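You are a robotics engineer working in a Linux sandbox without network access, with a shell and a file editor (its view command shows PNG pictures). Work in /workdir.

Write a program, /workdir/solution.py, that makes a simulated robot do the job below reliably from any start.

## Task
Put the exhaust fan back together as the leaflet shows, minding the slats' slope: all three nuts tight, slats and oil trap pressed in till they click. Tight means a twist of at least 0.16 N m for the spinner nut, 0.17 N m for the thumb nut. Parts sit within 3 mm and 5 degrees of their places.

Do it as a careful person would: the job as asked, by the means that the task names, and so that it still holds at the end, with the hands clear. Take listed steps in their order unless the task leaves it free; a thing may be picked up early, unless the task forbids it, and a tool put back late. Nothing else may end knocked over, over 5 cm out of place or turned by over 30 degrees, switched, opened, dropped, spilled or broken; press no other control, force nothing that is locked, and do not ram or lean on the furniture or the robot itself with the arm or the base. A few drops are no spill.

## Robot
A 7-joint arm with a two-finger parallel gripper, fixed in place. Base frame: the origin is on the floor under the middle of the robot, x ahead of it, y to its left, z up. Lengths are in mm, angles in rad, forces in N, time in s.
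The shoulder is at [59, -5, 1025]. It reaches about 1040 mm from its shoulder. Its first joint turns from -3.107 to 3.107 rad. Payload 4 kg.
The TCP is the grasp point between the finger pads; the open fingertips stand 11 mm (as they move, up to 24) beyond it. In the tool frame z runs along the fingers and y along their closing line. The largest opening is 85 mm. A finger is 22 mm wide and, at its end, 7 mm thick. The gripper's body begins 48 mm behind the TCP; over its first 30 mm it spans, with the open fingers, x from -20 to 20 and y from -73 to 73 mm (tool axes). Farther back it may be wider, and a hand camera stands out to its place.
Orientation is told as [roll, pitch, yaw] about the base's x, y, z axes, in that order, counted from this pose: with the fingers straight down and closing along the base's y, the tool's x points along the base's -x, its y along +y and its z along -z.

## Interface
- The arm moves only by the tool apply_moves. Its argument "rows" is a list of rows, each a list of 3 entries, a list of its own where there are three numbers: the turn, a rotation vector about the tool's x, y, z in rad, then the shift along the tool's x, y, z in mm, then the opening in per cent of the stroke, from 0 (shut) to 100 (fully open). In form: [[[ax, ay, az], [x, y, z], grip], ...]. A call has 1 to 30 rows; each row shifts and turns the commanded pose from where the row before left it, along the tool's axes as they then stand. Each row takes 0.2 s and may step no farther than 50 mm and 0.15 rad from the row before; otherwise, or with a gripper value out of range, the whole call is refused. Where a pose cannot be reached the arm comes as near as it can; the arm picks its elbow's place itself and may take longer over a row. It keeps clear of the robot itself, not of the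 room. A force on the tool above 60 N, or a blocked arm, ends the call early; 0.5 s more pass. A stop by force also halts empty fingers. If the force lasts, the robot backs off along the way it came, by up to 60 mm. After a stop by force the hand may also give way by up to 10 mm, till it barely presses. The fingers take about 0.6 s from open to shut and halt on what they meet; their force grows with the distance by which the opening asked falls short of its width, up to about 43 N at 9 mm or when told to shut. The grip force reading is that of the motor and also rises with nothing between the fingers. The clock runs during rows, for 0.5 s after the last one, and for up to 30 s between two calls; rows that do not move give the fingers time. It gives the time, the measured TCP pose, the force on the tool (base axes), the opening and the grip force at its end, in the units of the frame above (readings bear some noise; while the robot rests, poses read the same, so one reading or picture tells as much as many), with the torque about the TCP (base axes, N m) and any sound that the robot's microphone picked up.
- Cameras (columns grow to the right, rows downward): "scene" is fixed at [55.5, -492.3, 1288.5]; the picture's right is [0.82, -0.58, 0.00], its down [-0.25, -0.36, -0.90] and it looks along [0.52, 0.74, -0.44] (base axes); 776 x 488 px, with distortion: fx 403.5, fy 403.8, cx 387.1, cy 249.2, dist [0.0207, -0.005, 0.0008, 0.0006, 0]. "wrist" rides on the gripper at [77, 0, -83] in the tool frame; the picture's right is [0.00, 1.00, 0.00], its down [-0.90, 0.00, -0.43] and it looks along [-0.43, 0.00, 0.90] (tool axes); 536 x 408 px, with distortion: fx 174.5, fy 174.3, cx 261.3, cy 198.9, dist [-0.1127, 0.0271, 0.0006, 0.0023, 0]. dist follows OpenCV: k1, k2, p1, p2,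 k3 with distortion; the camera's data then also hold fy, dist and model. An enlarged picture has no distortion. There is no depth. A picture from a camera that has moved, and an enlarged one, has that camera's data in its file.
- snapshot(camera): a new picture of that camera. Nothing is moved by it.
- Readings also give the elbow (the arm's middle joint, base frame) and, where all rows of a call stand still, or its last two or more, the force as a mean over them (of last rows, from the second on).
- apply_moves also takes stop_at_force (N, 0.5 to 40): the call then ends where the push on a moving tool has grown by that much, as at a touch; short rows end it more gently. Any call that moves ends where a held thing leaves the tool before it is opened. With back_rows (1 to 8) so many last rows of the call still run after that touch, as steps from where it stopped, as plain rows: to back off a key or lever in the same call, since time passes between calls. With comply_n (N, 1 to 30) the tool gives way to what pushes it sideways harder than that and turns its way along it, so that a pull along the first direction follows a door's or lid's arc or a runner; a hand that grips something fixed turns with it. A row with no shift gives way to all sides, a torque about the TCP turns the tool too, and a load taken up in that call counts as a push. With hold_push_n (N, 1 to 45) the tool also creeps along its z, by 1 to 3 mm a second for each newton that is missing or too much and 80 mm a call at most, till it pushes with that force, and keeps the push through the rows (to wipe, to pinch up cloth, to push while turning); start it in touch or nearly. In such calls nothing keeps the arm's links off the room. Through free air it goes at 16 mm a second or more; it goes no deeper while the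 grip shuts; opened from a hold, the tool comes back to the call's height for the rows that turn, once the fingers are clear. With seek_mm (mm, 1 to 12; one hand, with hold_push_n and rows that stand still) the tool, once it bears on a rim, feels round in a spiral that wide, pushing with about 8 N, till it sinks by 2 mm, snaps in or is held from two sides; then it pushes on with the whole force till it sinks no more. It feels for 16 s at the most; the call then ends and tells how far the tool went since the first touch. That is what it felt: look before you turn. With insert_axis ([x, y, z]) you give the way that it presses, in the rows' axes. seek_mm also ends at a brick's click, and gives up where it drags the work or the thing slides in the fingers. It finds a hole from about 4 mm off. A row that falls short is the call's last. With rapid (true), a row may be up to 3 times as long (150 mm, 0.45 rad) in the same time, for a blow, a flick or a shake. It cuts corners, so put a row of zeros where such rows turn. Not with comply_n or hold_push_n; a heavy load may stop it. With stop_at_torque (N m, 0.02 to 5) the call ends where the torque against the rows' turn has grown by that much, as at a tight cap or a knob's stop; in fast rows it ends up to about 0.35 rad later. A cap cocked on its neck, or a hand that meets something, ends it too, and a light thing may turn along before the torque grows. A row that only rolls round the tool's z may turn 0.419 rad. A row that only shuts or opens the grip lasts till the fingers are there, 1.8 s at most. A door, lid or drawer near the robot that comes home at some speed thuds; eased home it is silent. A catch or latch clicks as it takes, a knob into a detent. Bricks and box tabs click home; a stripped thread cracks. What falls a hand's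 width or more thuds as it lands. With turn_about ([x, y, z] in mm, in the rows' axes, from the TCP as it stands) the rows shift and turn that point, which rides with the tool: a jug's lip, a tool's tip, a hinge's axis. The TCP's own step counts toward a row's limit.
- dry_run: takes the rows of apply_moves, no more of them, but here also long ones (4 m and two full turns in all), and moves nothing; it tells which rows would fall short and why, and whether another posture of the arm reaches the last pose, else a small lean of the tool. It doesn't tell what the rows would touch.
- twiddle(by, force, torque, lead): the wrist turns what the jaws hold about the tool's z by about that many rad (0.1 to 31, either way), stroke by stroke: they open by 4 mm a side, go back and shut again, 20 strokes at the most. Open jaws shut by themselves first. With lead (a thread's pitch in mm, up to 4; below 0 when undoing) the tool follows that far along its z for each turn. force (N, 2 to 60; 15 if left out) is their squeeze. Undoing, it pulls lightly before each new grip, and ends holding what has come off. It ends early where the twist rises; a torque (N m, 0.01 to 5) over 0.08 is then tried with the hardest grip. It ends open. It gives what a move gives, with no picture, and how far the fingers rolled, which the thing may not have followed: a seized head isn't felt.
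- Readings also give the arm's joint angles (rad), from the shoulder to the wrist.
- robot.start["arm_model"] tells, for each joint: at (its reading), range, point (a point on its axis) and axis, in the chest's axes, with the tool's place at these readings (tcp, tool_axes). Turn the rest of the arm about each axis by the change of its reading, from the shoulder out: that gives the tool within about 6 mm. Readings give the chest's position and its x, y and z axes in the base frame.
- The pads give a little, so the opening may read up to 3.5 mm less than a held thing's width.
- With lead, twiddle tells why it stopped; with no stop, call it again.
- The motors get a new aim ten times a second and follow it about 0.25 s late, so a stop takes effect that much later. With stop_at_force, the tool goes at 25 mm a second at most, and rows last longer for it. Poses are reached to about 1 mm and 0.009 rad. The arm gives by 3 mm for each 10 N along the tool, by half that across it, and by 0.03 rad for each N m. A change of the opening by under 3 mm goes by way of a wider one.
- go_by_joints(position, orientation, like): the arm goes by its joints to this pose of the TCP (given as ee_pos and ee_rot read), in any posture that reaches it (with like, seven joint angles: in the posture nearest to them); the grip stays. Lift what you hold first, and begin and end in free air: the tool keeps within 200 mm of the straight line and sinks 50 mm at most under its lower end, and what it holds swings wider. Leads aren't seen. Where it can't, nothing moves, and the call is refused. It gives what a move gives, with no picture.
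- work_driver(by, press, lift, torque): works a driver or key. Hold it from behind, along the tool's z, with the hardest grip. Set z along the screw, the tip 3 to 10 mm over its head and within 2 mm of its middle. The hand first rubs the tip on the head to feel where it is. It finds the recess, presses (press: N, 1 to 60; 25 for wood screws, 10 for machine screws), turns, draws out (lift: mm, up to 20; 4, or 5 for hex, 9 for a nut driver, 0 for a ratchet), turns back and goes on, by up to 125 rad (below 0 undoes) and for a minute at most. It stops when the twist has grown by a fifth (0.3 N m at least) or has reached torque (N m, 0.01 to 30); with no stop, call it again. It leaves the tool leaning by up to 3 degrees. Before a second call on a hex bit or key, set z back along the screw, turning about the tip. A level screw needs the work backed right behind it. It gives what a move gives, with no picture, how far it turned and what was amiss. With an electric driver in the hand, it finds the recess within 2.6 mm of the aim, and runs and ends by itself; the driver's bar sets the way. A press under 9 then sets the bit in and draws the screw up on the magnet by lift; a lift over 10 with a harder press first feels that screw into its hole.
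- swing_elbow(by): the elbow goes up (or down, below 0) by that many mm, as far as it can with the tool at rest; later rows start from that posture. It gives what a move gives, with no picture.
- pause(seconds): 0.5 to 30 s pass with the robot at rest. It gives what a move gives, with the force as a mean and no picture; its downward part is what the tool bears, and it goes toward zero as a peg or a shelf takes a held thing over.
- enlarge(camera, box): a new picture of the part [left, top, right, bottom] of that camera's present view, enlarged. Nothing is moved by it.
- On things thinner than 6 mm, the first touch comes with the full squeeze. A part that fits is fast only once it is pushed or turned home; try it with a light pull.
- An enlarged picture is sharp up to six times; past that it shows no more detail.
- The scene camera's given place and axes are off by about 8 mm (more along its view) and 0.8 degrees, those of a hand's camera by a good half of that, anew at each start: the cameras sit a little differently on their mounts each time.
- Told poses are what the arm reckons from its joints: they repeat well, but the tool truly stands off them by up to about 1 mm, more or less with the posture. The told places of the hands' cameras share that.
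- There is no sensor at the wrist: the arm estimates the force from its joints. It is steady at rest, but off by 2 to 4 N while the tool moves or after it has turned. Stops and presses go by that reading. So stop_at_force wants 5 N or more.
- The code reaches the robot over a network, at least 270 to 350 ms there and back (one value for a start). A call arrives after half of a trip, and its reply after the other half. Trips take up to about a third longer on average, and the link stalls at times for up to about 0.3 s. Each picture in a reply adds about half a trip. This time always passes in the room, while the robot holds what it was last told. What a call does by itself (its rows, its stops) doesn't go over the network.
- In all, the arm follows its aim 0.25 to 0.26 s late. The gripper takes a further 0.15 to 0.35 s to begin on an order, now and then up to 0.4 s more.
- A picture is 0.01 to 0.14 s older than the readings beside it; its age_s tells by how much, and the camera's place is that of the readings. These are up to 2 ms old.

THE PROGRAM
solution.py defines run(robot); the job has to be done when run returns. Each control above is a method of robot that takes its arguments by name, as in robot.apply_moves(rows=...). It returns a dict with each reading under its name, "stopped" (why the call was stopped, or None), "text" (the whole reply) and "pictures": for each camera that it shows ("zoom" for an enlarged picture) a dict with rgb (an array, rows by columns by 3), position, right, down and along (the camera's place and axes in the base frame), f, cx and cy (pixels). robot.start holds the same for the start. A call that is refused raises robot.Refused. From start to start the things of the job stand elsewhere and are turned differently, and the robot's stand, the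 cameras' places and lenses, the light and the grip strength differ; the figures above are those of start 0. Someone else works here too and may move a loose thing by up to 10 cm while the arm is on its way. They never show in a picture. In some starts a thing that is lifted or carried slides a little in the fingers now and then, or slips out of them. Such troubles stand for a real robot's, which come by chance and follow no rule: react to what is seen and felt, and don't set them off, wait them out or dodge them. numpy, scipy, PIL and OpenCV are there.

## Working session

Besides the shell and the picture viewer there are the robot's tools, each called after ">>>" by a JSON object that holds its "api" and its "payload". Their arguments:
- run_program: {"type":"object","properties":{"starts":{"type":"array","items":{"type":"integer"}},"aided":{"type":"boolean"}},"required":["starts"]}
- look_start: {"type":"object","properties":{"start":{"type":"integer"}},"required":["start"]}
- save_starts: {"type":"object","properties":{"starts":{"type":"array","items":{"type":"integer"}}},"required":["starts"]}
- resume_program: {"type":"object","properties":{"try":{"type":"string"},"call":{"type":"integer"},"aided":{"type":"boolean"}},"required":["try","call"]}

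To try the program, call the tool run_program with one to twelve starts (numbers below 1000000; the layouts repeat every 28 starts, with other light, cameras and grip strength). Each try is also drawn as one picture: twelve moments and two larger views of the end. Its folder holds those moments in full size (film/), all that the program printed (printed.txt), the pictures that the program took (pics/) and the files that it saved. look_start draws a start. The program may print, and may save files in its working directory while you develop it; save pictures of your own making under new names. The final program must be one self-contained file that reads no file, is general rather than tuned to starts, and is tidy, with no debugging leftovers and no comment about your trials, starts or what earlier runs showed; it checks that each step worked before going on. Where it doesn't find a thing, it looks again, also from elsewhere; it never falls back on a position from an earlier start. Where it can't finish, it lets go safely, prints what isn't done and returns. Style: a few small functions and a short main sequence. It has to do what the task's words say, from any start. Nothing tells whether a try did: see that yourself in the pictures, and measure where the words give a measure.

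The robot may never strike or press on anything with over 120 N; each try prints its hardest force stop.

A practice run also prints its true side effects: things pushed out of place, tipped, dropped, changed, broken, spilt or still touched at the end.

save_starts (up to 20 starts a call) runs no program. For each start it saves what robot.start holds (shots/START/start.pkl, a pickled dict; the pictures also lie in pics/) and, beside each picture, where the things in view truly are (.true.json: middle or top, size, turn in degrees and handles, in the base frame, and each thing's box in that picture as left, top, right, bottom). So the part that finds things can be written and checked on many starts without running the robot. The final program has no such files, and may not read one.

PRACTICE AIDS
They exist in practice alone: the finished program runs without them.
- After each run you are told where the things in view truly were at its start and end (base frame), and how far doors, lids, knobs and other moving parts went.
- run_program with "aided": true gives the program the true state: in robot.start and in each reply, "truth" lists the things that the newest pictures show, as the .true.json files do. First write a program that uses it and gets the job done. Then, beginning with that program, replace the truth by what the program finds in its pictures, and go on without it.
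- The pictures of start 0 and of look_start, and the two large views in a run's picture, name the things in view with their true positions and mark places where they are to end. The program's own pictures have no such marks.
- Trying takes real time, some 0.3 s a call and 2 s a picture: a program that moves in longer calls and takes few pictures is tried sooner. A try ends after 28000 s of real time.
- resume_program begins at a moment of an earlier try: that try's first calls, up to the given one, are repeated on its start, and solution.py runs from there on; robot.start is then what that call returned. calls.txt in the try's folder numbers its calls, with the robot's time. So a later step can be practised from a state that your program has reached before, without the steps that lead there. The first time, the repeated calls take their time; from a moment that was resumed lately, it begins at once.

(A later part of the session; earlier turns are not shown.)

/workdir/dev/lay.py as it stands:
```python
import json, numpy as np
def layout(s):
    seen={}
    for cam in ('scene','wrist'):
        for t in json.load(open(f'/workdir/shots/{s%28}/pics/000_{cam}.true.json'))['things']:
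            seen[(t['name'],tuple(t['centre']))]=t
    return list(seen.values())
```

>>> {"api": "run_program", "payload": {"starts": [5,7,10,11,16,18,21,23,24,25,26,27], "aided": true}}

```text
start 5: the program ran to its end; ended at 1361 s after 586 calls; force stops 0; side effects: none; picture: runs/025_start5/film.png
truly, at the start (base frame, mm): fan housing middle [696.0, 156.0, 795.0], turned 96.0 degrees; shaft spacer middle [477.0, 596.0, 745.0], turned 23.0 degrees; fan rotor middle [752.0, -70.0, 757.0], turned -90.0 degrees; fibre washer middle [514.0, 542.0, 750.0], turned -132.0 degrees; louvre frame middle [695.0, 435.0, 752.0], turned -87.0 degrees; spinner nut middle [809.0, -185.0, 754.0], turned 99.0 degrees; thumb nut middle [502.0, 154.0, 747.0], turned -18.0 degrees; thumb nut middle [612.0, 634.0, 747.0], turned 98.0 degrees; louvre slat middle [460.0, -21.0, 756.0], turned 100.0 degrees; louvre slat middle [540.0, -110.0, 762.0], turned -90.0 degrees; louvre slat middle [577.0, -110.0, 762.0], turned -90.0 degrees; louvre slat middle [614.0, -110.0, 762.0], turned -90.0 degrees; louvre slat middle [651.0, -110.0, 762.0], turned -90.0 degrees; oil trap middle [797.0, -292.0, 762.0], turned 42.0 degrees
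truly, at the end (base frame, mm): fan housing middle [694.0, 156.0, 795.0], turned 96.0 degrees; fan rotor middle [682.0, 155.0, 797.0], turned -72.0 degrees; louvre frame middle [680.0, 155.0, 833.0], turned 96.0 degrees; thumb nut middle [577.0, 235.0, 848.0], turned -166.0 degrees; thumb nut middle [596.0, 54.0, 848.0], turned 36.0 degrees; louvre slat middle [462.0, -21.0, 756.0], turned 100.0 degrees; louvre slat middle [744.0, 161.0, 851.0], turned 96.0 degrees; louvre slat middle [648.0, 151.0, 851.0], turned 96.0 degrees; louvre slat middle [712.0, 158.0, 851.0], turned 96.0 degrees; louvre slat middle [680.0, 155.0, 851.0], turned 96.0 degrees; oil trap middle [797.0, -292.0, 762.0], turned 42.0 degrees; rotor tray middle [655.0, -110.0, 745.0], turned -90.0 degrees
Trouble: the spinner nut is no longer where it was.
Trouble: the fingers don't get down round the slat.
Trouble: the fingers don't get down round the slat.
Trouble: the fingers don't get down round the slat.
Stopped: dev limit. Not fitted: 1 slat, 1 oil trap.
sim 1361 real 2334 cpu 82 calls 586

start 7: the program ran to its end; ended at 1586 s after 633 calls; force stops 0; side effects: none; picture: runs/025_start7/film.png
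truly, at the start (base frame, mm): fan housing middle [630.0, 207.0, 795.0], turned -88.0 degrees; shaft spacer middle [453.0, 267.0, 745.0], turned 110.0 degrees; fan rotor middle [702.0, -20.0, 757.0], turned -90.0 degrees; fibre washer middle [607.0, 357.0, 750.0], turned 87.0 degrees; louvre frame middle [640.0, 490.0, 752.0], turned -90.0 degrees; spinner nut middle [745.0, -147.0, 754.0], turned 90.0 degrees; thumb nut middle [411.0, 408.0, 747.0], turned 10.0 degrees; thumb nut middle [435.0, 142.0, 747.0], turned 82.0 degrees; louvre slat middle [434.0, -102.0, 760.0], turned -106.0 degrees; louvre slat middle [623.0, -216.0, 758.0], turned 176.0 degrees; louvre slat middle [527.0, -60.0, 762.0], turned -90.0 degrees; louvre slat middle [564.0, -60.0, 762.0], turned -90.0 degrees; louvre slat middle [601.0, -60.0, 762.0], turned -90.0 degrees; oil trap middle [673.0, -147.0, 766.0], turned 0.0 degrees; rotor tray middle [605.0, -60.0, 745.0], turned -90.0 degrees
truly, at the end (base frame, mm): fan housing middle [627.0, 205.0, 795.0], turned -88.0 degrees; fan rotor middle [642.0, 205.0, 797.0], turned -76.0 degrees; louvre frame middle [641.0, 205.0, 833.0], turned -88.0 degrees; spinner nut middle [641.0, 205.0, 825.0], turned 126.0 degrees; thumb nut middle [732.0, 299.0, 848.0], turned 170.0 degrees; thumb nut middle [738.0, 117.0, 848.0], turned 14.0 degrees; louvre slat middle [577.0, 203.0, 851.0], turned -88.0 degrees; louvre slat middle [673.0, 206.0, 851.0], turned -88.0 degrees; louvre slat middle [641.0, 205.0, 851.0], turned -88.0 degrees; louvre slat middle [609.0, 204.0, 851.0], turned -88.0 degrees; louvre slat middle [705.0, 207.0, 851.0], turned -88.0 degrees; oil trap middle [522.0, 202.0, 813.0], turned -88.0 degrees; rotor tray middle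 [605.0, -60.0, 745.0], turned -90.0 degrees
The fan is together.
sim 1586 real 2530 cpu 74 calls 633

start 10: the program ran to its end; ended at 1431 s after 604 calls; force stops 0; side effects: none; picture: runs/025_start10/film.png
truly, at the start (base frame, mm): fan housing middle [572.0, 223.0, 795.0], turned -98.0 degrees; shaft spacer middle [442.0, 480.0, 749.0], turned -148.0 degrees; fan rotor middle [652.0, -20.0, 757.0], turned -90.0 degrees; fibre washer middle [347.0, 407.0, 742.0], turned -123.0 degrees; louvre frame middle [590.0, 490.0, 752.0], turned -90.0 degrees; spinner nut middle [710.0, -232.0, 750.0], turned -117.0 degrees; thumb nut middle [363.0, 517.0, 747.0], turned 105.0 degrees; thumb nut middle [406.0, 294.0, 747.0], turned -115.0 degrees; louvre slat middle [403.0, -60.0, 762.0], turned -90.0 degrees; louvre slat middle [354.0, 67.0, 758.0], turned 81.0 degrees; louvre slat middle [477.0, -60.0, 762.0], turned -90.0 degrees; louvre slat middle [514.0, -60.0, 762.0], turned -90.0 degrees; louvre slat middle [551.0, -60.0, 762.0], turned -90.0 degrees; oil trap middle [587.0, -238.0, 753.0], turned -153.0 degrees; rotor tray middle [555.0, -60.0, 745.0], turned -90.0 degrees; fan leaflet middle [909.0, -63.0, 873.0], turned -107.0 degrees
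truly, at the end (base frame, mm): fan housing middle [572.0, 222.0, 795.0], turned -100.0 degrees; fan rotor middle [588.0, 220.0, 797.0], turned -77.0 degrees; louvre frame middle [586.0, 220.0, 833.0], turned -99.0 degrees; spinner nut middle [586.0, 220.0, 825.0], turned -49.0 degrees; thumb nut middle [664.0, 115.0, 848.0], turned -100.0 degrees; thumb nut middle [694.0, 294.0, 848.0], turned 128.0 degrees; louvre slat middle [523.0, 231.0, 851.0], turned -99.0 degrees; louvre slat middle [650.0, 210.0, 851.0], turned -100.0 degrees; louvre slat middle [555.0, 226.0, 851.0], turned -99.0 degrees; louvre slat middle [586.0, 220.0, 851.0], turned -99.0 degrees; louvre slat middle [618.0, 215.0, 851.0], turned -99.0 degrees; oil trap middle [468.0, 240.0, 813.0], turned -100.0 degrees; rotor tray middle [555.0, -60.0, 745.0], turned -90.0 degrees
The fan is together.
sim 1431 real 2385 cpu 80 calls 604

start 11: the program ran to its end; ended at 1319 s after 571 calls; force stops 0; side effects: none; picture: runs/025_start11/film.png
truly, at the start (base frame, mm): fan housing middle [555.0, 169.0, 795.0], turned -77.0 degrees; shaft spacer middle [392.0, 381.0, 745.0], turned 103.0 degrees; fan rotor middle [702.0, -70.0, 757.0], turned -90.0 degrees; fibre washer middle [596.0, 638.0, 742.0], turned -91.0 degrees; louvre frame middle [640.0, 440.0, 752.0], turned -90.0 degrees; spinner nut middle [683.0, -190.0, 754.0], turned -98.0 degrees; thumb nut middle [397.0, 567.0, 747.0], turned -173.0 degrees; thumb nut middle [742.0, 198.0, 747.0], turned 139.0 degrees; louvre slat middle [453.0, -110.0, 762.0], turned -90.0 degrees; louvre slat middle [490.0, -110.0, 762.0], turned -90.0 degrees; louvre slat middle [527.0, -110.0, 762.0], turned -90.0 degrees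; louvre slat middle [564.0, -110.0, 762.0], turned -90.0 degrees; louvre slat middle [601.0, -110.0, 762.0], turned -90.0 degrees; oil trap middle [752.0, -280.0, 762.0], turned -61.0 degrees; rotor tray middle [605.0, -110.0, 745.0], turned -90.0 degrees
truly, at the end (base frame, mm): fan housing middle [555.0, 170.0, 795.0], turned -77.0 degrees; fan rotor middle [571.0, 174.0, 797.0], turned -77.0 degrees; louvre frame middle [569.0, 174.0, 833.0], turned -77.0 degrees; spinner nut middle [569.0, 174.0, 825.0], turned -67.0 degrees; thumb nut middle [640.0, 283.0, 848.0], turned 142.0 degrees; thumb nut middle [681.0, 106.0, 848.0], turned 106.0 degrees; louvre slat middle [631.0, 189.0, 851.0], turned -77.0 degrees; louvre slat middle [537.0, 167.0, 851.0], turned -77.0 degrees; louvre slat middle [600.0, 182.0, 851.0], turned -77.0 degrees; louvre slat middle [506.0, 160.0, 851.0], turned -77.0 degrees; louvre slat middle [569.0, 174.0, 851.0], turned -77.0 degrees; oil trap middle [452.0, 147.0, 813.0], turned -77.0 degrees; rotor tray middle [605.0, -110.0, 745.0], turned -90.0 degrees
The fan is together.
sim 1319 real 2166 cpu 84 calls 571

start 16: the program ran to its end; ended at 1695 s after 676 calls; force stops 0; side effects: none; picture: runs/025_start16/film.png
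truly, at the start (base frame, mm): fan housing middle [660.0, 161.0, 795.0], turned -89.0 degrees; shaft spacer middle [450.0, 584.0, 745.0], turned -21.0 degrees; fan rotor middle [752.0, -70.0, 757.0], turned -90.0 degrees; fibre washer middle [462.0, 465.0, 742.0], turned -24.0 degrees; louvre frame middle [690.0, 440.0, 752.0], turned -90.0 degrees; spinner nut middle [795.0, -197.0, 754.0], turned 90.0 degrees; thumb nut middle [487.0, 213.0, 747.0], turned 5.0 degrees; thumb nut middle [554.0, 630.0, 747.0], turned 118.0 degrees; louvre slat middle [503.0, -110.0, 762.0], turned -90.0 degrees; louvre slat middle [682.0, -283.0, 758.0], turned -22.0 degrees; louvre slat middle [841.0, -275.0, 758.0], turned 87.0 degrees; louvre slat middle [634.0, -88.0, 762.0], turned 97.0 degrees; louvre slat middle [450.0, -112.0, 758.0], turned 93.0 degrees; oil trap middle [723.0, -197.0, 766.0], turned 0.0 degrees; rotor tray middle [655.0, -110.0, 745.0], turned -90.0 degrees
truly, at the end (base frame, mm): fan housing middle [660.0, 161.0, 795.0], turned -89.0 degrees; fan rotor middle [677.0, 162.0, 797.0], turned -60.0 degrees; louvre frame middle [676.0, 162.0, 833.0], turned -89.0 degrees; spinner nut middle [675.0, 162.0, 825.0], turned 141.0 degrees; thumb nut middle [767.0, 255.0, 848.0], turned -37.0 degrees; thumb nut middle [771.0, 73.0, 848.0], turned 38.0 degrees; louvre slat middle [676.0, 162.0, 851.0], turned -88.0 degrees; louvre slat middle [740.0, 164.0, 851.0], turned -89.0 degrees; louvre slat middle [612.0, 161.0, 851.0], turned -89.0 degrees; louvre slat middle [644.0, 161.0, 851.0], turned -89.0 degrees; louvre slat middle [708.0, 163.0, 851.0], turned -88.0 degrees; oil trap middle [556.0, 159.0, 813.0], turned -89.0 degrees; rotor tray middle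 [655.0, -110.0, 745.0], turned -90.0 degrees
Trouble: the fingers missed the washer.
The fan is together.
sim 1695 real 2635 cpu 69 calls 676

start 18: the program ran to its end; ended at 1479 s after 630 calls; force stops 0; side effects: none; picture: runs/025_start18/film.png
truly, at the start (base frame, mm): fan housing middle [665.0, 128.0, 795.0], turned -94.0 degrees; shaft spacer middle [503.0, 562.0, 745.0], turned 90.0 degrees; fan rotor middle [758.0, -113.0, 757.0], turned 178.0 degrees; fibre washer middle [458.0, 572.0, 742.0], turned -57.0 degrees; louvre frame middle [690.0, 390.0, 752.0], turned -90.0 degrees; spinner nut middle [792.0, -224.0, 754.0], turned -69.0 degrees; thumb nut middle [543.0, 488.0, 751.0], turned -134.0 degrees; thumb nut middle [493.0, 159.0, 747.0], turned 118.0 degrees; louvre slat middle [503.0, -160.0, 762.0], turned -90.0 degrees; louvre slat middle [540.0, -160.0, 762.0], turned -90.0 degrees; louvre slat middle [750.0, -313.0, 758.0], turned 0.0 degrees; louvre slat middle [614.0, -160.0, 762.0], turned -90.0 degrees; louvre slat middle [651.0, -160.0, 762.0], turned -90.0 degrees; oil trap middle [723.0, -247.0, 766.0], turned 0.0 degrees; rotor tray middle [655.0, -160.0, 745.0], turned -90.0 degrees
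truly, at the end (base frame, mm): fan housing middle [664.0, 127.0, 795.0], turned -95.0 degrees; fan rotor middle [678.0, 124.0, 797.0], turned -166.0 degrees; louvre frame middle [679.0, 126.0, 833.0], turned -95.0 degrees; spinner nut middle [679.0, 126.0, 825.0], turned 19.0 degrees; thumb nut middle [780.0, 209.0, 848.0], turned 120.0 degrees; thumb nut middle [765.0, 27.0, 848.0], turned -43.0 degrees; louvre slat middle [679.0, 126.0, 851.0], turned -95.0 degrees; louvre slat middle [647.0, 129.0, 851.0], turned -95.0 degrees; louvre slat middle [615.0, 132.0, 851.0], turned -95.0 degrees; louvre slat middle [742.0, 120.0, 851.0], turned -95.0 degrees; louvre slat middle [710.0, 123.0, 851.0], turned -95.0 degrees; oil trap middle [560.0, 136.0, 813.0], turned -94.0 degrees; rotor tray middle [655.0, -160.0, 745.0], turned -90.0 degrees
The fan is together.
sim 1479 real 2458 cpu 67 calls 630

start 21: the program ran to its end; ended at 1386 s after 587 calls; force stops 0; side effects: none; picture: runs/025_start21/film.png
truly, at the start (base frame, mm): fan housing middle [628.0, 162.0, 795.0], turned 98.0 degrees; shaft spacer middle [477.0, 657.0, 745.0], turned 72.0 degrees; fan rotor middle [752.0, -71.0, 757.0], turned -90.0 degrees; fibre washer middle [491.0, 492.0, 751.0], turned 137.0 degrees; louvre frame middle [697.0, 483.0, 752.0], turned -88.0 degrees; spinner nut middle [817.0, 58.0, 750.0], turned 61.0 degrees; thumb nut middle [453.0, 173.0, 747.0], turned 57.0 degrees; thumb nut middle [454.0, 265.0, 747.0], turned 23.0 degrees; louvre slat middle [503.0, -110.0, 762.0], turned -90.0 degrees; louvre slat middle [540.0, -110.0, 762.0], turned -90.0 degrees; louvre slat middle [577.0, -110.0, 762.0], turned -90.0 degrees; louvre slat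 middle [714.0, -279.0, 758.0], turned 4.0 degrees; louvre slat middle [651.0, -110.0, 762.0], turned -90.0 degrees; oil trap middle [771.0, -198.0, 766.0], turned -111.0 degrees
truly, at the end (base frame, mm): fan housing middle [628.0, 161.0, 795.0], turned 97.0 degrees; fan rotor middle [615.0, 160.0, 797.0], turned -56.0 degrees; louvre frame middle [614.0, 159.0, 833.0], turned 98.0 degrees; spinner nut middle [613.0, 159.0, 825.0], turned 43.0 degrees; thumb nut middle [508.0, 237.0, 848.0], turned -122.0 degrees; thumb nut middle [532.0, 57.0, 848.0], turned -12.0 degrees; louvre slat middle [582.0, 155.0, 851.0], turned 97.0 degrees; louvre slat middle [614.0, 159.0, 851.0], turned 98.0 degrees; louvre slat middle [645.0, 163.0, 851.0], turned 98.0 degrees; louvre slat middle [550.0, 150.0, 851.0], turned 98.0 degrees; louvre slat middle [677.0, 167.0, 851.0], turned 97.0 degrees; oil trap middle [732.0, 175.0, 813.0], turned 97.0 degrees; rotor tray middle [655.0, -110.0, 745.0], turned -90.0 degrees; fan leaflet middle [1023.0, -82.0, 873.0], turned -98.0 degrees
Trouble: the frame is no longer where it was.
The fan is together.
sim 1386 real 2294 cpu 70 calls 587

start 23: the program ran to its end; ended at 1283 s after 559 calls; force stops 0; side effects: none; picture: runs/025_start23/film.png
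truly, at the start (base frame, mm): fan housing middle [558.0, 152.0, 795.0], turned -94.0 degrees; shaft spacer middle [451.0, 666.0, 745.0], turned 90.0 degrees; fan rotor middle [652.0, -70.0, 757.0], turned -90.0 degrees; fibre washer middle [448.0, 301.0, 748.0], turned -137.0 degrees; louvre frame middle [590.0, 440.0, 752.0], turned -90.0 degrees; spinner nut middle [558.0, -261.0, 750.0], turned -80.0 degrees; thumb nut middle [414.0, 620.0, 747.0], turned 8.0 degrees; thumb nut middle [391.0, 268.0, 747.0], turned -120.0 degrees; louvre slat middle [374.0, 46.0, 758.0], turned -101.0 degrees; louvre slat middle [440.0, -110.0, 762.0], turned -90.0 degrees; louvre slat middle [477.0, -110.0, 762.0], turned -90.0 degrees; louvre slat middle [514.0, -110.0, 762.0], turned -90.0 degrees; louvre slat middle [379.0, -182.0, 760.0], turned -98.0 degrees; oil trap middle [695.0, -281.0, 762.0], turned -1.0 degrees
truly, at the end (base frame, mm): fan housing middle [559.0, 152.0, 795.0], turned -95.0 degrees; fan rotor middle [575.0, 151.0, 797.0], turned -67.0 degrees; louvre frame middle [574.0, 152.0, 833.0], turned -95.0 degrees; spinner nut middle [573.0, 151.0, 825.0], turned 16.0 degrees; thumb nut middle [659.0, 52.0, 848.0], turned -81.0 degrees; thumb nut middle [675.0, 234.0, 848.0], turned -175.0 degrees; louvre slat middle [510.0, 157.0, 851.0], turned -95.0 degrees; louvre slat middle [638.0, 146.0, 851.0], turned -95.0 degrees; louvre slat middle [574.0, 152.0, 851.0], turned -95.0 degrees; louvre slat middle [606.0, 149.0, 851.0], turned -95.0 degrees; louvre slat middle [542.0, 154.0, 851.0], turned -95.0 degrees; oil trap middle [454.0, 161.0, 813.0], turned -95.0 degrees; rotor tray middle [555.0, -110.0, 745.0], turned -90.0 degrees
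The fan is together.
sim 1283 real 2109 cpu 63 calls 559

start 24: the program ran to its end; ended at 1277 s after 565 calls; force stops 0; side effects: none; picture: runs/025_start24/film.png
truly, at the start (base frame, mm): fan housing middle [570.0, 132.0, 795.0], turned -90.0 degrees; shaft spacer middle [423.0, 584.0, 745.0], turned 167.0 degrees; fan rotor middle [652.0, -118.0, 757.0], turned -91.0 degrees; fibre washer middle [504.0, 555.0, 742.0], turned -79.0 degrees; louvre frame middle [590.0, 390.0, 752.0], turned -90.0 degrees; spinner nut middle [695.0, -245.0, 754.0], turned 89.0 degrees; thumb nut middle [373.0, 220.0, 747.0], turned 148.0 degrees; thumb nut middle [363.0, 544.0, 747.0], turned 68.0 degrees; louvre slat middle [383.0, -100.0, 759.0], turned -105.0 degrees; louvre slat middle [440.0, -156.0, 762.0], turned -91.0 degrees; louvre slat middle [482.0, -213.0, 757.0], turned 91.0 degrees; louvre slat middle [635.0, -352.0, 758.0], turned -18.0 degrees; louvre slat middle [551.0, -157.0, 762.0], turned -91.0 degrees; oil trap middle [623.0, -244.0, 766.0], turned -1.0 degrees; frame tray middle [545.0, 390.0, 746.0], turned -90.0 degrees
truly, at the end (base frame, mm): fan housing middle [568.0, 132.0, 795.0], turned -92.0 degrees; fan rotor middle [585.0, 132.0, 797.0], turned -72.0 degrees; louvre frame middle [582.0, 132.0, 833.0], turned -91.0 degrees; spinner nut middle [583.0, 132.0, 825.0], turned 109.0 degrees; thumb nut middle [679.0, 220.0, 848.0], turned 95.0 degrees; thumb nut middle [674.0, 38.0, 848.0], turned -66.0 degrees; louvre slat middle [582.0, 132.0, 851.0], turned -92.0 degrees; louvre slat middle [614.0, 131.0, 851.0], turned -91.0 degrees; louvre slat middle [519.0, 132.0, 851.0], turned 88.0 degrees; louvre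 slat middle [550.0, 133.0, 851.0], turned -92.0 degrees; louvre slat middle [646.0, 130.0, 851.0], turned -92.0 degrees; oil trap middle [463.0, 135.0, 813.0], turned -92.0 degrees; rotor tray middle [555.0, -157.0, 745.0], turned -91.0 degrees
The fan is together.
sim 1277 real 2127 cpu 69 calls 565

start 25: the program ran to its end; ended at 2260 s after 875 calls; force stops 0; side effects: none; picture: runs/025_start25/film.png
truly, at the start (base frame, mm): fan housing middle [697.0, 96.0, 795.0], turned -90.0 degrees; shaft spacer middle [496.0, 94.0, 745.0], turned 162.0 degrees; fan rotor middle [764.0, -127.0, 757.0], turned -90.0 degrees; louvre frame middle [696.0, 419.0, 752.0], turned -83.0 degrees; spinner nut middle [624.0, -341.0, 750.0], turned -93.0 degrees; thumb nut middle [658.0, 246.0, 747.0], turned -13.0 degrees; thumb nut middle [544.0, 146.0, 747.0], turned 151.0 degrees; louvre slat middle [515.0, -167.0, 762.0], turned -90.0 degrees; louvre slat middle [460.0, -139.0, 758.0], turned -85.0 degrees; louvre slat middle [589.0, -167.0, 762.0], turned -90.0 degrees; louvre slat middle [626.0, -167.0, 762.0], turned -90.0 degrees; louvre slat middle [663.0, -167.0, 762.0], turned -90.0 degrees; oil trap middle [771.0, -358.0, 762.0], turned 123.0 degrees
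truly, at the end (base frame, mm): fan housing middle [698.0, 97.0, 795.0], turned -90.0 degrees; fan rotor middle [714.0, 97.0, 797.0], turned -71.0 degrees; louvre frame middle [682.0, 97.0, 833.0], turned -91.0 degrees; spinner nut middle [712.0, 97.0, 825.0], turned -35.0 degrees; thumb nut middle [776.0, 187.0, 848.0], turned -172.0 degrees; thumb nut middle [544.0, 145.0, 747.0], turned 151.0 degrees; louvre slat middle [515.0, -167.0, 762.0], turned -90.0 degrees; louvre slat middle [460.0, -139.0, 758.0], turned -85.0 degrees; louvre slat middle [589.0, -167.0, 762.0], turned -90.0 degrees; louvre slat middle [626.0, -167.0, 762.0], turned -90.0 degrees; louvre slat middle [663.0, -167.0, 762.0], turned -90.0 degrees; oil trap middle [771.0, -358.0, 762.0], turned 123.0 degrees; frame tray middle [651.0, 413.0, 746.0], turned -83.0 degrees
Trouble: the thumb nut can't be fitted as it is held.
Trouble: the thumb nut doesn't get tight.
Trouble: the thumb nut doesn't get tight.
Stopped: dev limit. Not fitted: 2 thumb nut, 5 slat, 1 oil trap.
sim 2260 real 3696 cpu 54 calls 875

start 26: the program ran to its end; ended at 1468 s after 597 calls; force stops 0; side effects: none; picture: runs/025_start26/film.png
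truly, at the start (base frame, mm): fan housing middle [633.0, 158.0, 795.0], turned -87.0 degrees; shaft spacer middle [413.0, 504.0, 745.0], turned 119.0 degrees; fan rotor middle [702.0, -70.0, 757.0], turned -90.0 degrees; fibre washer middle [533.0, 646.0, 742.0], turned -34.0 degrees; louvre frame middle [640.0, 440.0, 752.0], turned -90.0 degrees; spinner nut middle [754.0, -276.0, 750.0], turned -16.0 degrees; thumb nut middle [450.0, 270.0, 747.0], turned 149.0 degrees; thumb nut middle [470.0, 446.0, 751.0], turned -125.0 degrees; louvre slat middle [428.0, -117.0, 760.0], turned -80.0 degrees; louvre slat middle [490.0, -110.0, 762.0], turned -90.0 degrees; louvre slat middle [527.0, -110.0, 762.0], turned -90.0 degrees; louvre slat middle [564.0, -110.0, 762.0], turned -90.0 degrees; louvre slat middle [601.0, -110.0, 762.0], turned -90.0 degrees; oil trap middle [610.0, -273.0, 762.0], turned 73.0 degrees; rotor tray middle [605.0, -110.0, 745.0], turned -90.0 degrees
truly, at the end (base frame, mm): fan housing middle [633.0, 158.0, 795.0], turned -88.0 degrees; fan rotor middle [650.0, 159.0, 797.0], turned -72.0 degrees; louvre frame middle [648.0, 159.0, 833.0], turned -88.0 degrees; spinner nut middle [648.0, 159.0, 825.0], turned 63.0 degrees; thumb nut middle [744.0, 71.0, 848.0], turned 85.0 degrees; thumb nut middle [739.0, 252.0, 848.0], turned 178.0 degrees; louvre slat middle [584.0, 157.0, 851.0], turned -88.0 degrees; louvre slat middle [616.0, 158.0, 851.0], turned -88.0 degrees; louvre slat middle [648.0, 159.0, 851.0], turned -88.0 degrees; louvre slat middle [712.0, 161.0, 851.0], turned -88.0 degrees; louvre slat middle [680.0, 160.0, 851.0], turned -88.0 degrees; oil trap middle [528.0, 155.0, 813.0], turned -89.0 degrees; rotor tray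 middle [605.0, -110.0, 745.0], turned -90.0 degrees
The fan is together.
sim 1468 real 2470 cpu 73 calls 597

start 27: the program ran to its end; ended at 1663 s after 683 calls; force stops 0; side effects: none; picture: runs/025_start27/film.png
truly, at the start (base frame, mm): fan housing middle [585.0, 369.0, 795.0], turned -44.0 degrees; shaft spacer middle [149.0, 506.0, 745.0], turned 112.0 degrees; fan rotor middle [793.0, 269.0, 757.0], turned -45.0 degrees; fibre washer middle [335.0, 280.0, 742.0], turned 168.0 degrees; louvre frame middle [385.0, 594.0, 752.0], turned -38.0 degrees; spinner nut middle [869.0, 70.0, 750.0], turned 160.0 degrees; thumb nut middle [242.0, 675.0, 747.0], turned 135.0 degrees; thumb nut middle [268.0, 362.0, 747.0], turned -69.0 degrees; louvre slat middle [646.0, 66.0, 762.0], turned -45.0 degrees; louvre slat middle [672.0, 92.0, 762.0], turned -45.0 degrees; louvre slat middle [636.0, -4.0, 758.0], turned -43.0 degrees; louvre slat middle [724.0, 144.0, 762.0], turned -45.0 degrees; louvre slat middle [750.0, 170.0, 762.0], turned -45.0 degrees; oil trap middle [944.0, 122.0, 762.0], turned -4.0 degrees
truly, at the end (base frame, mm): fan housing middle [587.0, 370.0, 795.0], turned -48.0 degrees; fan rotor middle [599.0, 380.0, 797.0], turned -44.0 degrees; louvre frame middle [598.0, 379.0, 833.0], turned -48.0 degrees; spinner nut middle [597.0, 379.0, 825.0], turned -102.0 degrees; thumb nut middle [728.0, 375.0, 848.0], turned 55.0 degrees; thumb nut middle [606.0, 510.0, 848.0], turned -75.0 degrees; louvre slat middle [574.0, 358.0, 851.0], turned -48.0 degrees; louvre slat middle [622.0, 401.0, 851.0], turned -48.0 degrees; louvre slat middle [645.0, 422.0, 851.0], turned -48.0 degrees; louvre slat middle [551.0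, 336.0, 851.0], turned -48.0 degrees; louvre slat middle [598.0, 379.0, 851.0], turned -48.0 degrees; oil trap middle [509.0, 299.0, 813.0], turned -47.0 degrees; rotor tray middle [753.0, 173.0, 745.0], turned -45.0 degrees
Trouble: the spinner nut is no longer where it was.
The fan is together.
sim 1663 real 2714 cpu 68 calls 683
```

```bash
cd /workdir; grep -n '> install\|!!' runs/025_start25/trace.txt | cut -c1-150; grep -n '> install\|!!' runs/025_start24/trace.txt | cut -c1-150;  grep -n '> install\|!!' runs/025_start5/trace.txt | cut -c1-150; cat dev/tr.sh; sed -n 1,40p dev/ov.py
```

```text
11:  14   32.2 > install  spacer
99:  69  174.5 > install  rotor
159:  96  226.9 > install  washer
222: 126  291.6 > install  spinner nut
328: 196  486.1 > install  frame
395: 233  557.3 > install  thumb nut
437: 247  584.6     !! line_up the thumb nut can't be fitted as it is held
12:  15   32.6 > install  spacer
102:  72  177.6 > install  rotor
164: 101  231.7 > install  washer
227: 131  288.8 > install  spinner nut
332: 200  474.4 > install  frame
394: 229  527.7 > install  thumb nut
506: 305  727.6 > install  thumb nut
623: 386  936.3 > install  slat
683: 413  985.6 > install  slat
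744: 441 1037.5 > install  slat
804: 468 1086.2 > install  slat
865: 496 1139.7 > install  slat
933: 531 1205.9 > install  oil trap
11:  14   30.9 > install  spacer
101:  71  174.5 > install  rotor
162:  99  226.2 > install  washer
224: 128  284.1 > install  spinner nut
238: 134  296.4     !! pick the spinner nut is no longer where it was
360: 217  509.0 > install  frame
447: 260  599.2 > install  thumb nut
583: 359  848.4 > install  thumb nut
700: 438 1058.5 > install  slat
762: 466 1115.8 > install  slat
826: 496 1175.3 > install  slat
889: 526 1234.4 > install  slat
951: 555 1291.5 > install  slat
970: 563 1309.7     !! pick the fingers don't get down round the slat
993: 573 1331.2     !! pick the fingers don't get down round the slat
1016: 583 1354.6     !! pick the fingers don't get down round the slat
#!/bin/sh
# tr.sh run from to [width]
awk -v a=$2 -v b=$3 '$1>=a && $1<=b' /workdir/runs/$1/trace.txt | grep -v "pause\|> locate\|< locate\|< inspect\|> fetch\|< fetch\|> track\|> mind_slip\|> line_up" | sed -E 's/^ *([0-9]+) +([0-9]+)\.[0-9] +/\1 /; s/\. apply/./; s/  +/ /g; s/; the commanded pose.*//; s/the force on the tool changed by as much as was asked/FORCE/; s/the torque grew by the amount asked( for)?/TORQUE/; s/[,'"'"']//g; s/stopped in row/stop/' | cut -c1-${4:-150}
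"ov.py run n[:k] n ... [run n ...] [c=cols] [s=scale] [g=gain]"
exec(open('/workdir/dev/off.py').read())
ims=[];o=dict(c=3,s=1,g=1)
for a in sys.argv[1:]:
    if '=' in a: o[a[0]]=float(a[2:])
for a in sys.argv[1:]:
    if '=' in a: continue
    if 'start' in a: R=Run(a); continue
    n,_,k=a.partition(':'); ims.append(R.overlay(int(n),None if k=='' else 'none' if k=='n' else int(k),o['g']))
sheet(ims,cols=min(len(ims),int(o['c'])),scale=o['s'])
```

View /workdir/runs/025_start25/film.png

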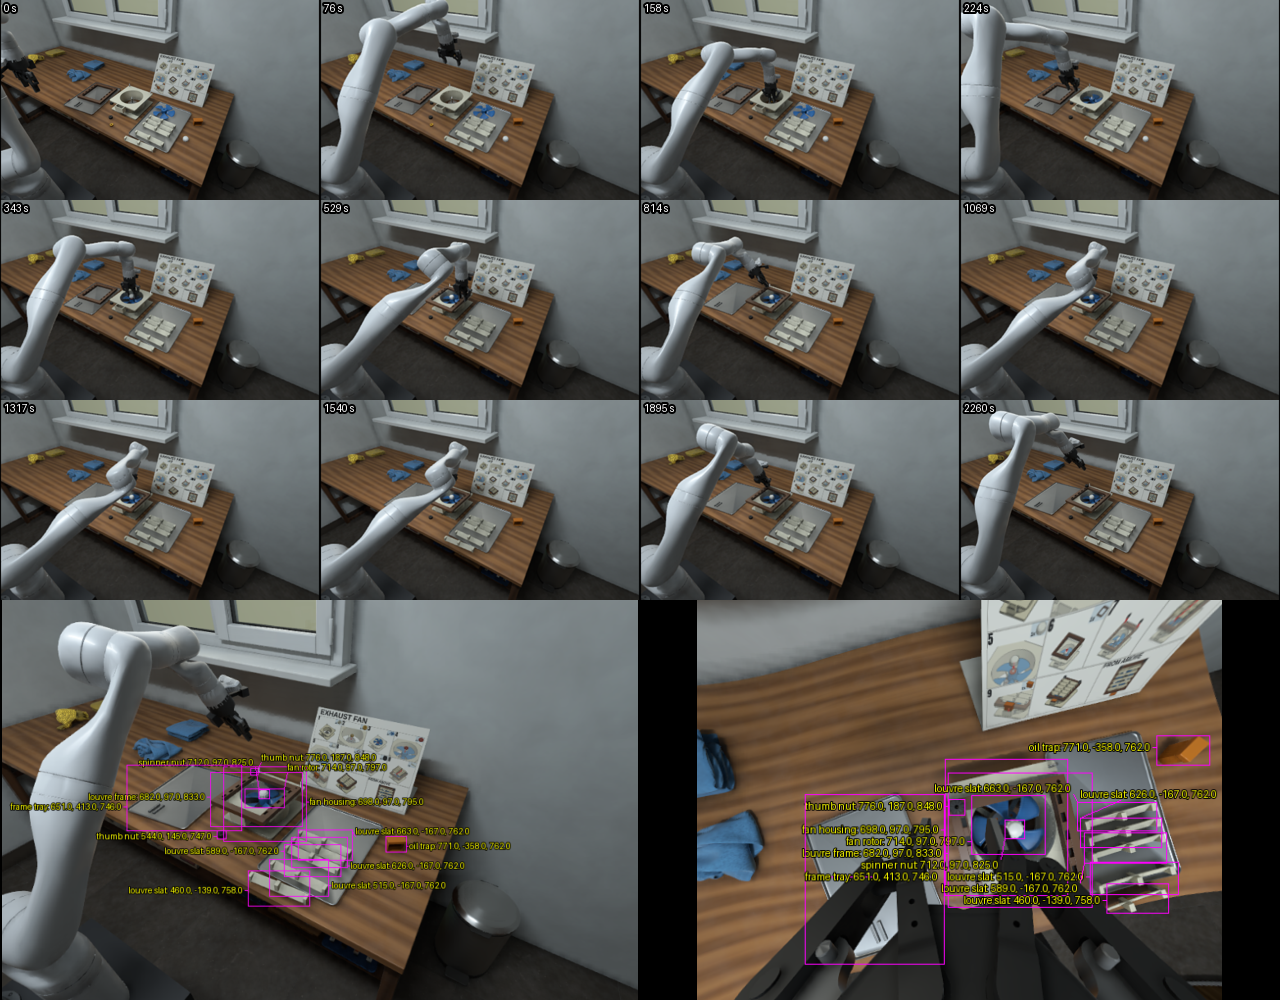

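```bash
cd /workdir && sh dev/tr.sh 025_start25 186 262 170 | grep -v '~ thumb nut .v24[0-9]. '
```

```text
186 . 4 [711.8 96.8 840.9] F [1.06 0.97 0.56] Tz 0.37 op 30.8 
186 < tighten True 
186 > release 
187 . 3 [711.8 96.8 840.9] F [0.6 1.32 -0.53] Tz -0.05 op 38.9 
188 . 6 [711.9 96.7 881.0] F [1.86 1.0 -0.16] Tz 0.02 op 38.9 
188 > height_over spinner nut <0.00 0.00 73.70 y0.0 l0.0>
188 > find_fan spinner nut
189 . 9 [649.3 8.4 964.7] F [0.85 0.7 -0.53] Tz -0.05 op 38.9 
191 . 7 [628.8 155.3 964.7] F [1.43 0.97 -0.05] Tz -0.01 op 38.9 
192 ~ housing [v190 v192] 0.97 [ 0.02 0.05 -0.05] [-0. -0. -0.15] 2
193 . 3 [625.3 173.3 945.3] F [1.14 1.23 0.0] Tz 0.02 op 38.9 
195 . 9 [652.5 -10.1 944.8] F [0.68 1.29 -0.51] Tz -0.18 op 38.9 
196 ~ spinner nut [v194 v196] 0.90 [-0.06 -0.22 1.22] [ 0.03 0.03 -0. ] 5
196 < height_over 1.22 
196 truth [([698.0 97.0 795.0] -90.0 0) ([712.0 97.0 825.0] -35.0 0)]
196 > install frame
196 > inspect frame <696.54 420.20 743.25 y-84.0 l0.0>
197 . 13 [691.9 292.5 920.5] F [1.54 1.02 -0.01] Tz -0.03 op 38.9 
199 . 9 [582.6 457.8 921.1] F [1.06 1.13 0.57] Tz -0.05 op 38.9 
200 < identify [[0.89 <696.29 418.80 744.91 y-83.2 l0.0>]] 
200 truth [([696.0 419.0 752.0] -83.0 0) ([651.0 413.0 746.0] -83.0 0)]
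200 < route 0 [Grip(w27 lean0.00) <0.00 0.00 84.40 y0.0 l0.0>] spare 9 cpu0
200 > pick frame <696.29 418.80 744.91 y-83.2 l0.0> Grip(w27 lean0.00)
201 . 14 [707.1 327.7 810.6] F [1.0 1.32 -0.62] Tz -0.13 op 36.0 
202 ~ frame [v202] 0.50 [ 1.63 -1.11 -1.22] [ 0. -0. 0.09]
202 ~ frame [v198 v200 v202] 0.70 [-0.02 -0.04 -0.01] [ 0. -0. 0.01]
203 . 9 {_force: 20} [706.8 327.8 783.7] F [-1.79 0.33 -0.18] Tz -0.04 op 36.0 
204 . 8 {_force: 15} [707.5 328.4 771.8] F [0.32 -2.12 -1.62] Tz 0.17 op 36.0 
205 . 3 [707.6 328.4 772.0] F [0.34 -2.12 -2.38] Tz 0.05 op 26.8 
206 ~ frame [v206] 0.50 [ 0.3 -0.49 0. ] [-0.53 0.02 0.18]
207 . 6 [707.6 328.6 802.5] F [0.73 -2.46 -2.68] Tz 0.13 op 26.8 
207 > insert frame <0.00 0.00 84.40 y0.0 l0.0>
208 . 20 [711.6 4.8 891.8] F [0.94 -2.34 -3.03] Tz 0.11 op 26.8 
209 ~ frame [v209] 0.50 [-0.13 -0.08 0. ] [-0.08 0.01 0.2 ]
209 ~ frame [v209] 0.29 [-0. -0.1 0.88] [-0.27 0.02 0.71]
209 ~ frame [v209] 0.28 [-0. -0.07 -0.63] [0.44 0.02 0.19]
209 ~ frame [v209] 0.56 [ 0. -0.21 1.55] [ 0.94 0.01 -0.06]
209 ~ frame [v209] 0.57 [-0. -0.2 -1.4] [ 0.97 0.01 -0.06]
209 ~ frame [v209] 0.42 [-0. 0.34 -0.19] [-0.77 0.02 -0.08]
209 ~ frame [v209] 0.37 [ 0. -0.05 0.59] [ 0.31 -0.01 -0.39]
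209 ~ frame [v209] 0.34 [-0. -0.11 -0.09] [-0.29 0.01 0.39]
209 ~ frame [v209] 0.30 [-0.87 0.11 0.6 ] [-0.5 0.96 0.59]
209 ~ frame [v209] 0.29 [-0.79 -0.09 1.19] [ 0.43 -0.55 -0.22]
209 ~ frame [v209] 0.56 [ 0.07 -0.21 1.51] [ 0.94 0.11 -0.04]
209 ~ frame [v209] 0.51 [-0.23 -0.08 -0.8 ] [ 0.86 -0.84 -0.15]
209 ~ frame [v209] 0.41 [-0.31 0.4 -0.56] [-0.94 -0.1 -0.18]
209 ~ frame [v209] 0.37 [ 1.29 0.34 -0.43] [-0.05 -0.34 -0.03]
209 ~ frame [v209] 0.36 [-0.02 -0.13 -0.32] [-0.34 1.42 0.38]
210 ~ housing [v210] 0.61 [ 0.49 -0.27 -0.01] [-0. -0. -0.34]
211 . 5 [712.7 5.4 881.7] F [0.59 -1.59 -3.0] Tz 0.05 op 26.8 
212 . 3 [712.0 4.6 881.1] F [1.11 -0.94 -0.79] Tz 0.03 op 26.8 
213 . 3 [712.1 4.5 881.8] F [-0.27 -1.5 -2.95] Tz -0.02 op 26.8 
213 < line_up <712.25 4.92 851.62 y-0.3 l0.8> 
213 truth [([698.0 97.0 795.0] -90.0 0) ([681.0 97.0 873.0] -90.0 1) ([651.0 413.0 746.0] -83.0 0)]
214 . 11 {_force: 10} [712.3 4.9 871.0] F [1.55 0.91 -1.75] Tz 0.24 op 26.8 
215 . 12 {_force: 15} [713.0 5.2 853.1] F [-1.64 -0.68 6.24] Tz -0.1 op 26.8 
215 > release 
216 . 3 [713.2 4.9 853.0] F [0.72 -0.72 0.08] Tz -0.06 op 35.6 
217 . 7 [713.6 4.9 893.1] F [0.91 -1.49 -0.28] Tz -0.19 op 35.6 
217 > height_over frame <0.00 0.00 84.40 y0.0 l0.0>
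217 > find_fan frame
218 . 6 [649.9 7.6 965.2] F [-0.46 -1.89 0.2] Tz -0.1 op 35.6 
220 . 7 [629.3 154.9 964.8] F [0.61 -0.65 0.0] Tz -0.08 op 35.6 
222 . 11 [659.2 -40.7 1124.4] F [-0.33 -2.14 0.55] Tz -0.24 op 35.6 
224 . 11 [623.2 203.5 1125.6] F [-0.75 -0.95 -0.53] Tz -0.29 op 35.6 
226 . 11 [649.7 8.1 963.8] F [-0.3 -1.47 0.32] Tz -0.04 op 35.6 
228 . 7 [629.7 155.0 965.4] F [-0.65 -0.62 -0.39] Tz -0.22 op 35.6 
229 ~ housing [v223 v225] 0.59 [ 0.02 -0.27 0.05] [ 0. -0. 0.36] 28
230 . 3 [627.8 173.1 953.4] F [-0.61 -0.7 0.07] Tz -0.1 op 35.6 
232 . 9 [653.6 -10.9 952.1] F [0.23 -1.21 0.07] Tz -0.09 op 35.6 
233 ~ frame [v231 v233] 0.60 [-0.01 0.27 0.03] [-0.05 0. -0.03] 10
233 < height_over 0.03 
233 truth [([698.0 97.0 795.0] -90.0 0) ([682.0 97.0 833.0] -90.0 0)]
233 < install None cpu3
233 > install thumb nut
233 > inspect thumb nut <544.74 146.59 743.25 y0.0 l0.0>
234 . 8 [503.2 26.5 920.1] F [-0.88 -1.35 -0.11] Tz -0.2 op 35.6 
236 . 9 [446.0 214.9 920.7] F [-0.61 -1.04 -0.2] Tz -0.06 op 35.6 
237 < identify [[0.73 <543.63 145.45 741.16 y1.1 l0.0>]] 
237 truth [([658.0 246.0 747.0] -13.0 0) ([544.0 146.0 747.0] 151.0 0)]
237 < route 0 [Grip(w24 lean0.20) <-91.00 94.00 100.30 y0.0 l0.0>] spare 12.0 cpu1
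237 > pick thumb nut <543.63 145.45 741.16 y1.1 l0.0> Grip(w24 lean0.20)
238 . 12 [535.3 143.3 808.1] F [0.58 -1.71 -0.2] Tz -0.05 op 36.4 
239 ~ thumb nut [v239] 0.55 [0.02 0.2 0.11] [-0. 0. -0.]
239 ~ thumb nut [v235 v237 v239] 0.69 [-0.01 0.05 0. ] [-0. -0. -0.]
240 . 9 {_force: 20} [540.5 144.6 781.4] F [-0.32 0.06 -1.75] Tz -0.09 op 36.4 
241 . 8 {_force: 15} [542.9 144.6 769.6] F [0.31 -1.55 -0.56] Tz 0.21 op 36.4 
242 . 3 [543.0 144.6 769.8] F [-0.06 -2.21 -0.1] Tz 0.17 op 24.8 
244 . 6 [543.1 144.3 800.1] F [-1.21 -1.35 -1.21] Tz 0.05 op 24.8 
244 > insert thumb nut <-91.00 94.00 100.30 y0.0 l0.0>
245 . 18 [808.1 186.4 894.6] F [-0.22 -1.01 -0.63] Tz -0.19 op 24.8 
247 ~ frame [v247] 0.46 [ 1.86 0.6 -0.01] [ 0. 0. -0.07]
247 !! line_up the thumb nut cant be fitted as it is held
247 > free_hand 
247 > put_down <543.63 145.45 741.16 y1.1 l0.0>
248 . 19 [542.7 145.8 784.8] F [-0.2 -1.05 -0.93] Tz 0.02 op 24.8 
249 . 10 {_force: 10} [542.7 144.9 769.8] F [-1.45 -0.12 4.82] Tz -0.06 op 24.8 
249 > release 
250 . 3 [542.5 144.8 769.8] F [-0.72 0.72 0.18] Tz 0.02 op 36.7 
251 . 7 [535.1 142.5 808.5] F [-1.3 0.57 -0.05] Tz -0.14 op 36.7 
251 > height_over thumb nut <-91.00 94.00 100.30 y0.0 l0.0>
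251 > find_fan thumb nut
252 . 13 [653.4 7.3 965.0] F [0.41 0.78 -0.27] Tz -0.07 op 36.7 
254 . 7 [632.2 155.7 965.5] F [-0.88 1.01 -0.27] Tz -0.02 op 36.7 
256 . 11 [660.0 -40.8 1125.6] F [-0.27 0.05 0.22] Tz 0.0 op 36.7 
258 . 11 [621.8 203.6 1125.0] F [-0.71 1.19 -0.81] Tz -0.16 op 36.7 
260 . 11 [621.4 7.5 965.1] F [-0.96 0.28 -0.93] Tz -0.09 op 36.7 
262 . 7 [598.0 155.2 964.7] F [-0.9 1.11 -0.55] Tz -0.05 op 36.7 
```

```bash
cd /workdir && cat dev/off.py | head -70; cat dev/idstat.py
```

```text
import os
os.environ['OMP_NUM_THREADS']=os.environ['OPENBLAS_NUM_THREADS']='1'
import glob,pickle,sys,os,time
for f in sorted(glob.glob('/workdir/src/[a-z]_*.py')): exec(compile(open(f).read(),f,'exec'))
from scipy.optimize import least_squares
np.set_printoptions(precision=2,suppress=True,linewidth=200)
class E0: pass
WH={}
KIND={'shaft spacer':SPACER,'fibre washer':WASHER,'fan rotor':ROTOR,'spinner nut':SPINNER,'thumb nut':THUMB_NUT,'louvre slat':SLAT,'oil trap':TRAP,'louvre frame':FRAME}
def kept(path):
    pic,told,mount,op=pickle.load(open(path+'.pkl','rb')); e=E0(); e.told=told; e.mount=mount
    c=os.path.dirname(path)+'/cal.pkl'
    e.white=np.array([1,1,.92])
    if os.path.exists(c):
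        H,_,e.mount=pickle.load(open(c,'rb'))
        if c not in WH:
            p2=pickle.load(open(os.path.dirname(path)+'/cal2.pkl','rb'))[0]; v=View(e,p2,camera_pose(p2)@inv(told),op); W=np.median(v.colours(v.pixels(apply(H,HOUSING.core))[None])[0],0); WH[c]=W/W[1]
        e.white=WH[c]
    return View(e,pic,camera_pose(pic)@inv(told),op)
def draw(view,items,label='',gain=1.0):
    im=np.ascontiguousarray(np.clip(view.image[:,:,::-1]*gain,0,255).astype(np.uint8))
    for k,(shape,pose) in enumerate(items):
        E=shape.seen_from(pose,place(view.camera)); E=E[view.shows(E[:,0])]
        for u in view.pixels(E[:,0]): cv2.circle(im,tuple((u*16).astype(int)),10,[(0,255,0),(0,0,255),(255,255,0),(255,0,255)][k%4],-1,cv2.LINE_AA,4)
    im=cv2.copyMakeBorder(im,0,max(0,410-im.shape[0]),0,max(0,538-im.shape[1]),0)[:410,:538].copy()
    cv2.putText(im,label,(3,16),0,0.55,(0,255,255),1,cv2.LINE_AA)
    return im
def sheet(ims,out='/workdir/view/a.png',cols=3,scale=1.0):
    ims=list(ims)
    while len(ims)%cols: ims.append(0*ims[0])
    m=np.vstack([np.hstack(ims[i:i+cols]) for i in range(0,len(ims),cols)])
    cv2.imwrite(out,cv2.resize(m,None,fx=scale,fy=scale,interpolation=cv2.INTER_AREA))
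def log(run):
    out=[]
    with open(f'/workdir/runs/{run}/log.pkl','rb') as f:
        while True:
            try: out.append(pickle.load(f))
            except Exception: return out
exec(open('/workdir/dev/lay.py').read())
S15=(0,3,5,6,10,12,19,22,23,24,25,27)
def tpose(t): return shift(*t['centre'][:2],t['foot_top_z'][0])@turn(z=np.radians(t['yaw']))
def closeups(s,name=None,run='015'):
    D=f'/workdir/runs/{run}_start{s}/'
    for i,t in enumerate(pickle.load(open(D+'things.pkl','rb'))):
        fs=sorted(glob.glob(D+f'p{i}_?.pkl'))
        if fs and (name is None or name in t['name']): yield t,[kept(f[:-4]) for f in fs]
def survey15(s,run='015'): return [kept(f[:-4]) for f in sorted(glob.glob(f'/workdir/runs/{run}_start{s}/sv?.pkl'))]
def crop(v,sh,P,label,size=190):
    im=draw(v,[]); c=v.pixels(apply(P,sh.middle)); r=max(30,sh.radius*1.3*v.focal/norm(place(P)-place(v.camera))); k=size/2/r
    M=np.array([[k,0,size/2-k*c[0]],[0,k,size/2-k*c[1]]]); im=cv2.warpAffine(im,M,(size,size))
    for u in v.pixels(sh.seen_from(P,place(v.camera))[:,0]): cv2.circle(im,tuple(((M@[*u,1])*16).astype(int)),8,(0,255,0),-1,cv2.LINE_AA,4)
    cv2.putText(im,label,(3,14),0,0.45,(0,255,255),1,cv2.LINE_AA); return im
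SH={s.name:s for s in (HOUSING,POCKET,SPACER,ROTOR,WASHER,SPINNER,FRAME,THUMB_NUT,SLAT,TRAP)}
def rpose(r):
    roll,pitch,yaw=r['ee_rot']; return shift(*r['ee_pos'])@turn(z=yaw)@turn(y=pitch)@turn(x=roll)@turn(y=pi)
def fits(run):
    out=[]
    with open(f'/workdir/runs/{run}/fits.pkl','rb') as f:
        while True:
            try: out.append(pickle.load(f))
            except Exception: return out
class Run:
    def __init__(s,run):
        s.name=run; s.L=log(run); s.F=fits(run); s.eye=E0()
        f=sorted(glob.glob(f'/workdir/runs/{run}/state*.pkl'),key=lambda f:int(f.split('state')[-1][:-4]))
        s.states={int(x.split('state')[-1][:-4]):pickle.load(open(x,'rb')) for x in f}
        if f: vars(s.eye).update(next(iter(s.states.values()))['eye'])
        else: s.eye.told=s.eye.mount=inv(rpose(s.L[0][2]))@camera_pose(s.L[0][2]['pictures']['wrist']); s.eye.white=np.array([1,1,.92])
    def reply(s,n): return next(s.L[k][2] for k in range(n,-1,-1) if 'ee_pos' in s.L[k][2])
    def view(s,n,screens=(),k=1):
import re,sys,numpy as np,collections
G=collections.defaultdict(list);B=collections.defaultdict(list)
for run in sys.argv[1:]:
    L=open(f'/workdir/runs/{run}/trace.txt').read().split('\n')
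    for i,l in enumerate(L):
        if '> inspect' in l: name=l.split('inspect')[1].split('<')[0].strip()
        if '< identify' in l:
            T=eval(L[i+1].split('truth')[1])
            for m in re.finditer(r'\[([0-9.]+) <(\S+) (\S+) (\S+) y(\S+) l(\S+)>',l):
                s,x,y,z,yaw,le=map(float,m.groups()); t=min(T,key=lambda t:np.hypot(t[0][0]-x,t[0][1]-y),default=None)
                ok=t and np.hypot(t[0][0]-x,t[0][1]-y)<(5 if t[2]<5 else 25) and abs(le-t[2])<8 and (name not in('slat','oil trap','frame') or t[2]>30 or abs((yaw-t[1]+180)%360-180)<5)
                (G if ok else B)[name].append(s if ok else (s,run[9:],l.split()[0],round(le)))
for k in G: print(k,len(G[k]),np.sort(G[k])[:5],np.median(G[k]),'FALSE',sorted(B[k])[::-1][:8])
```

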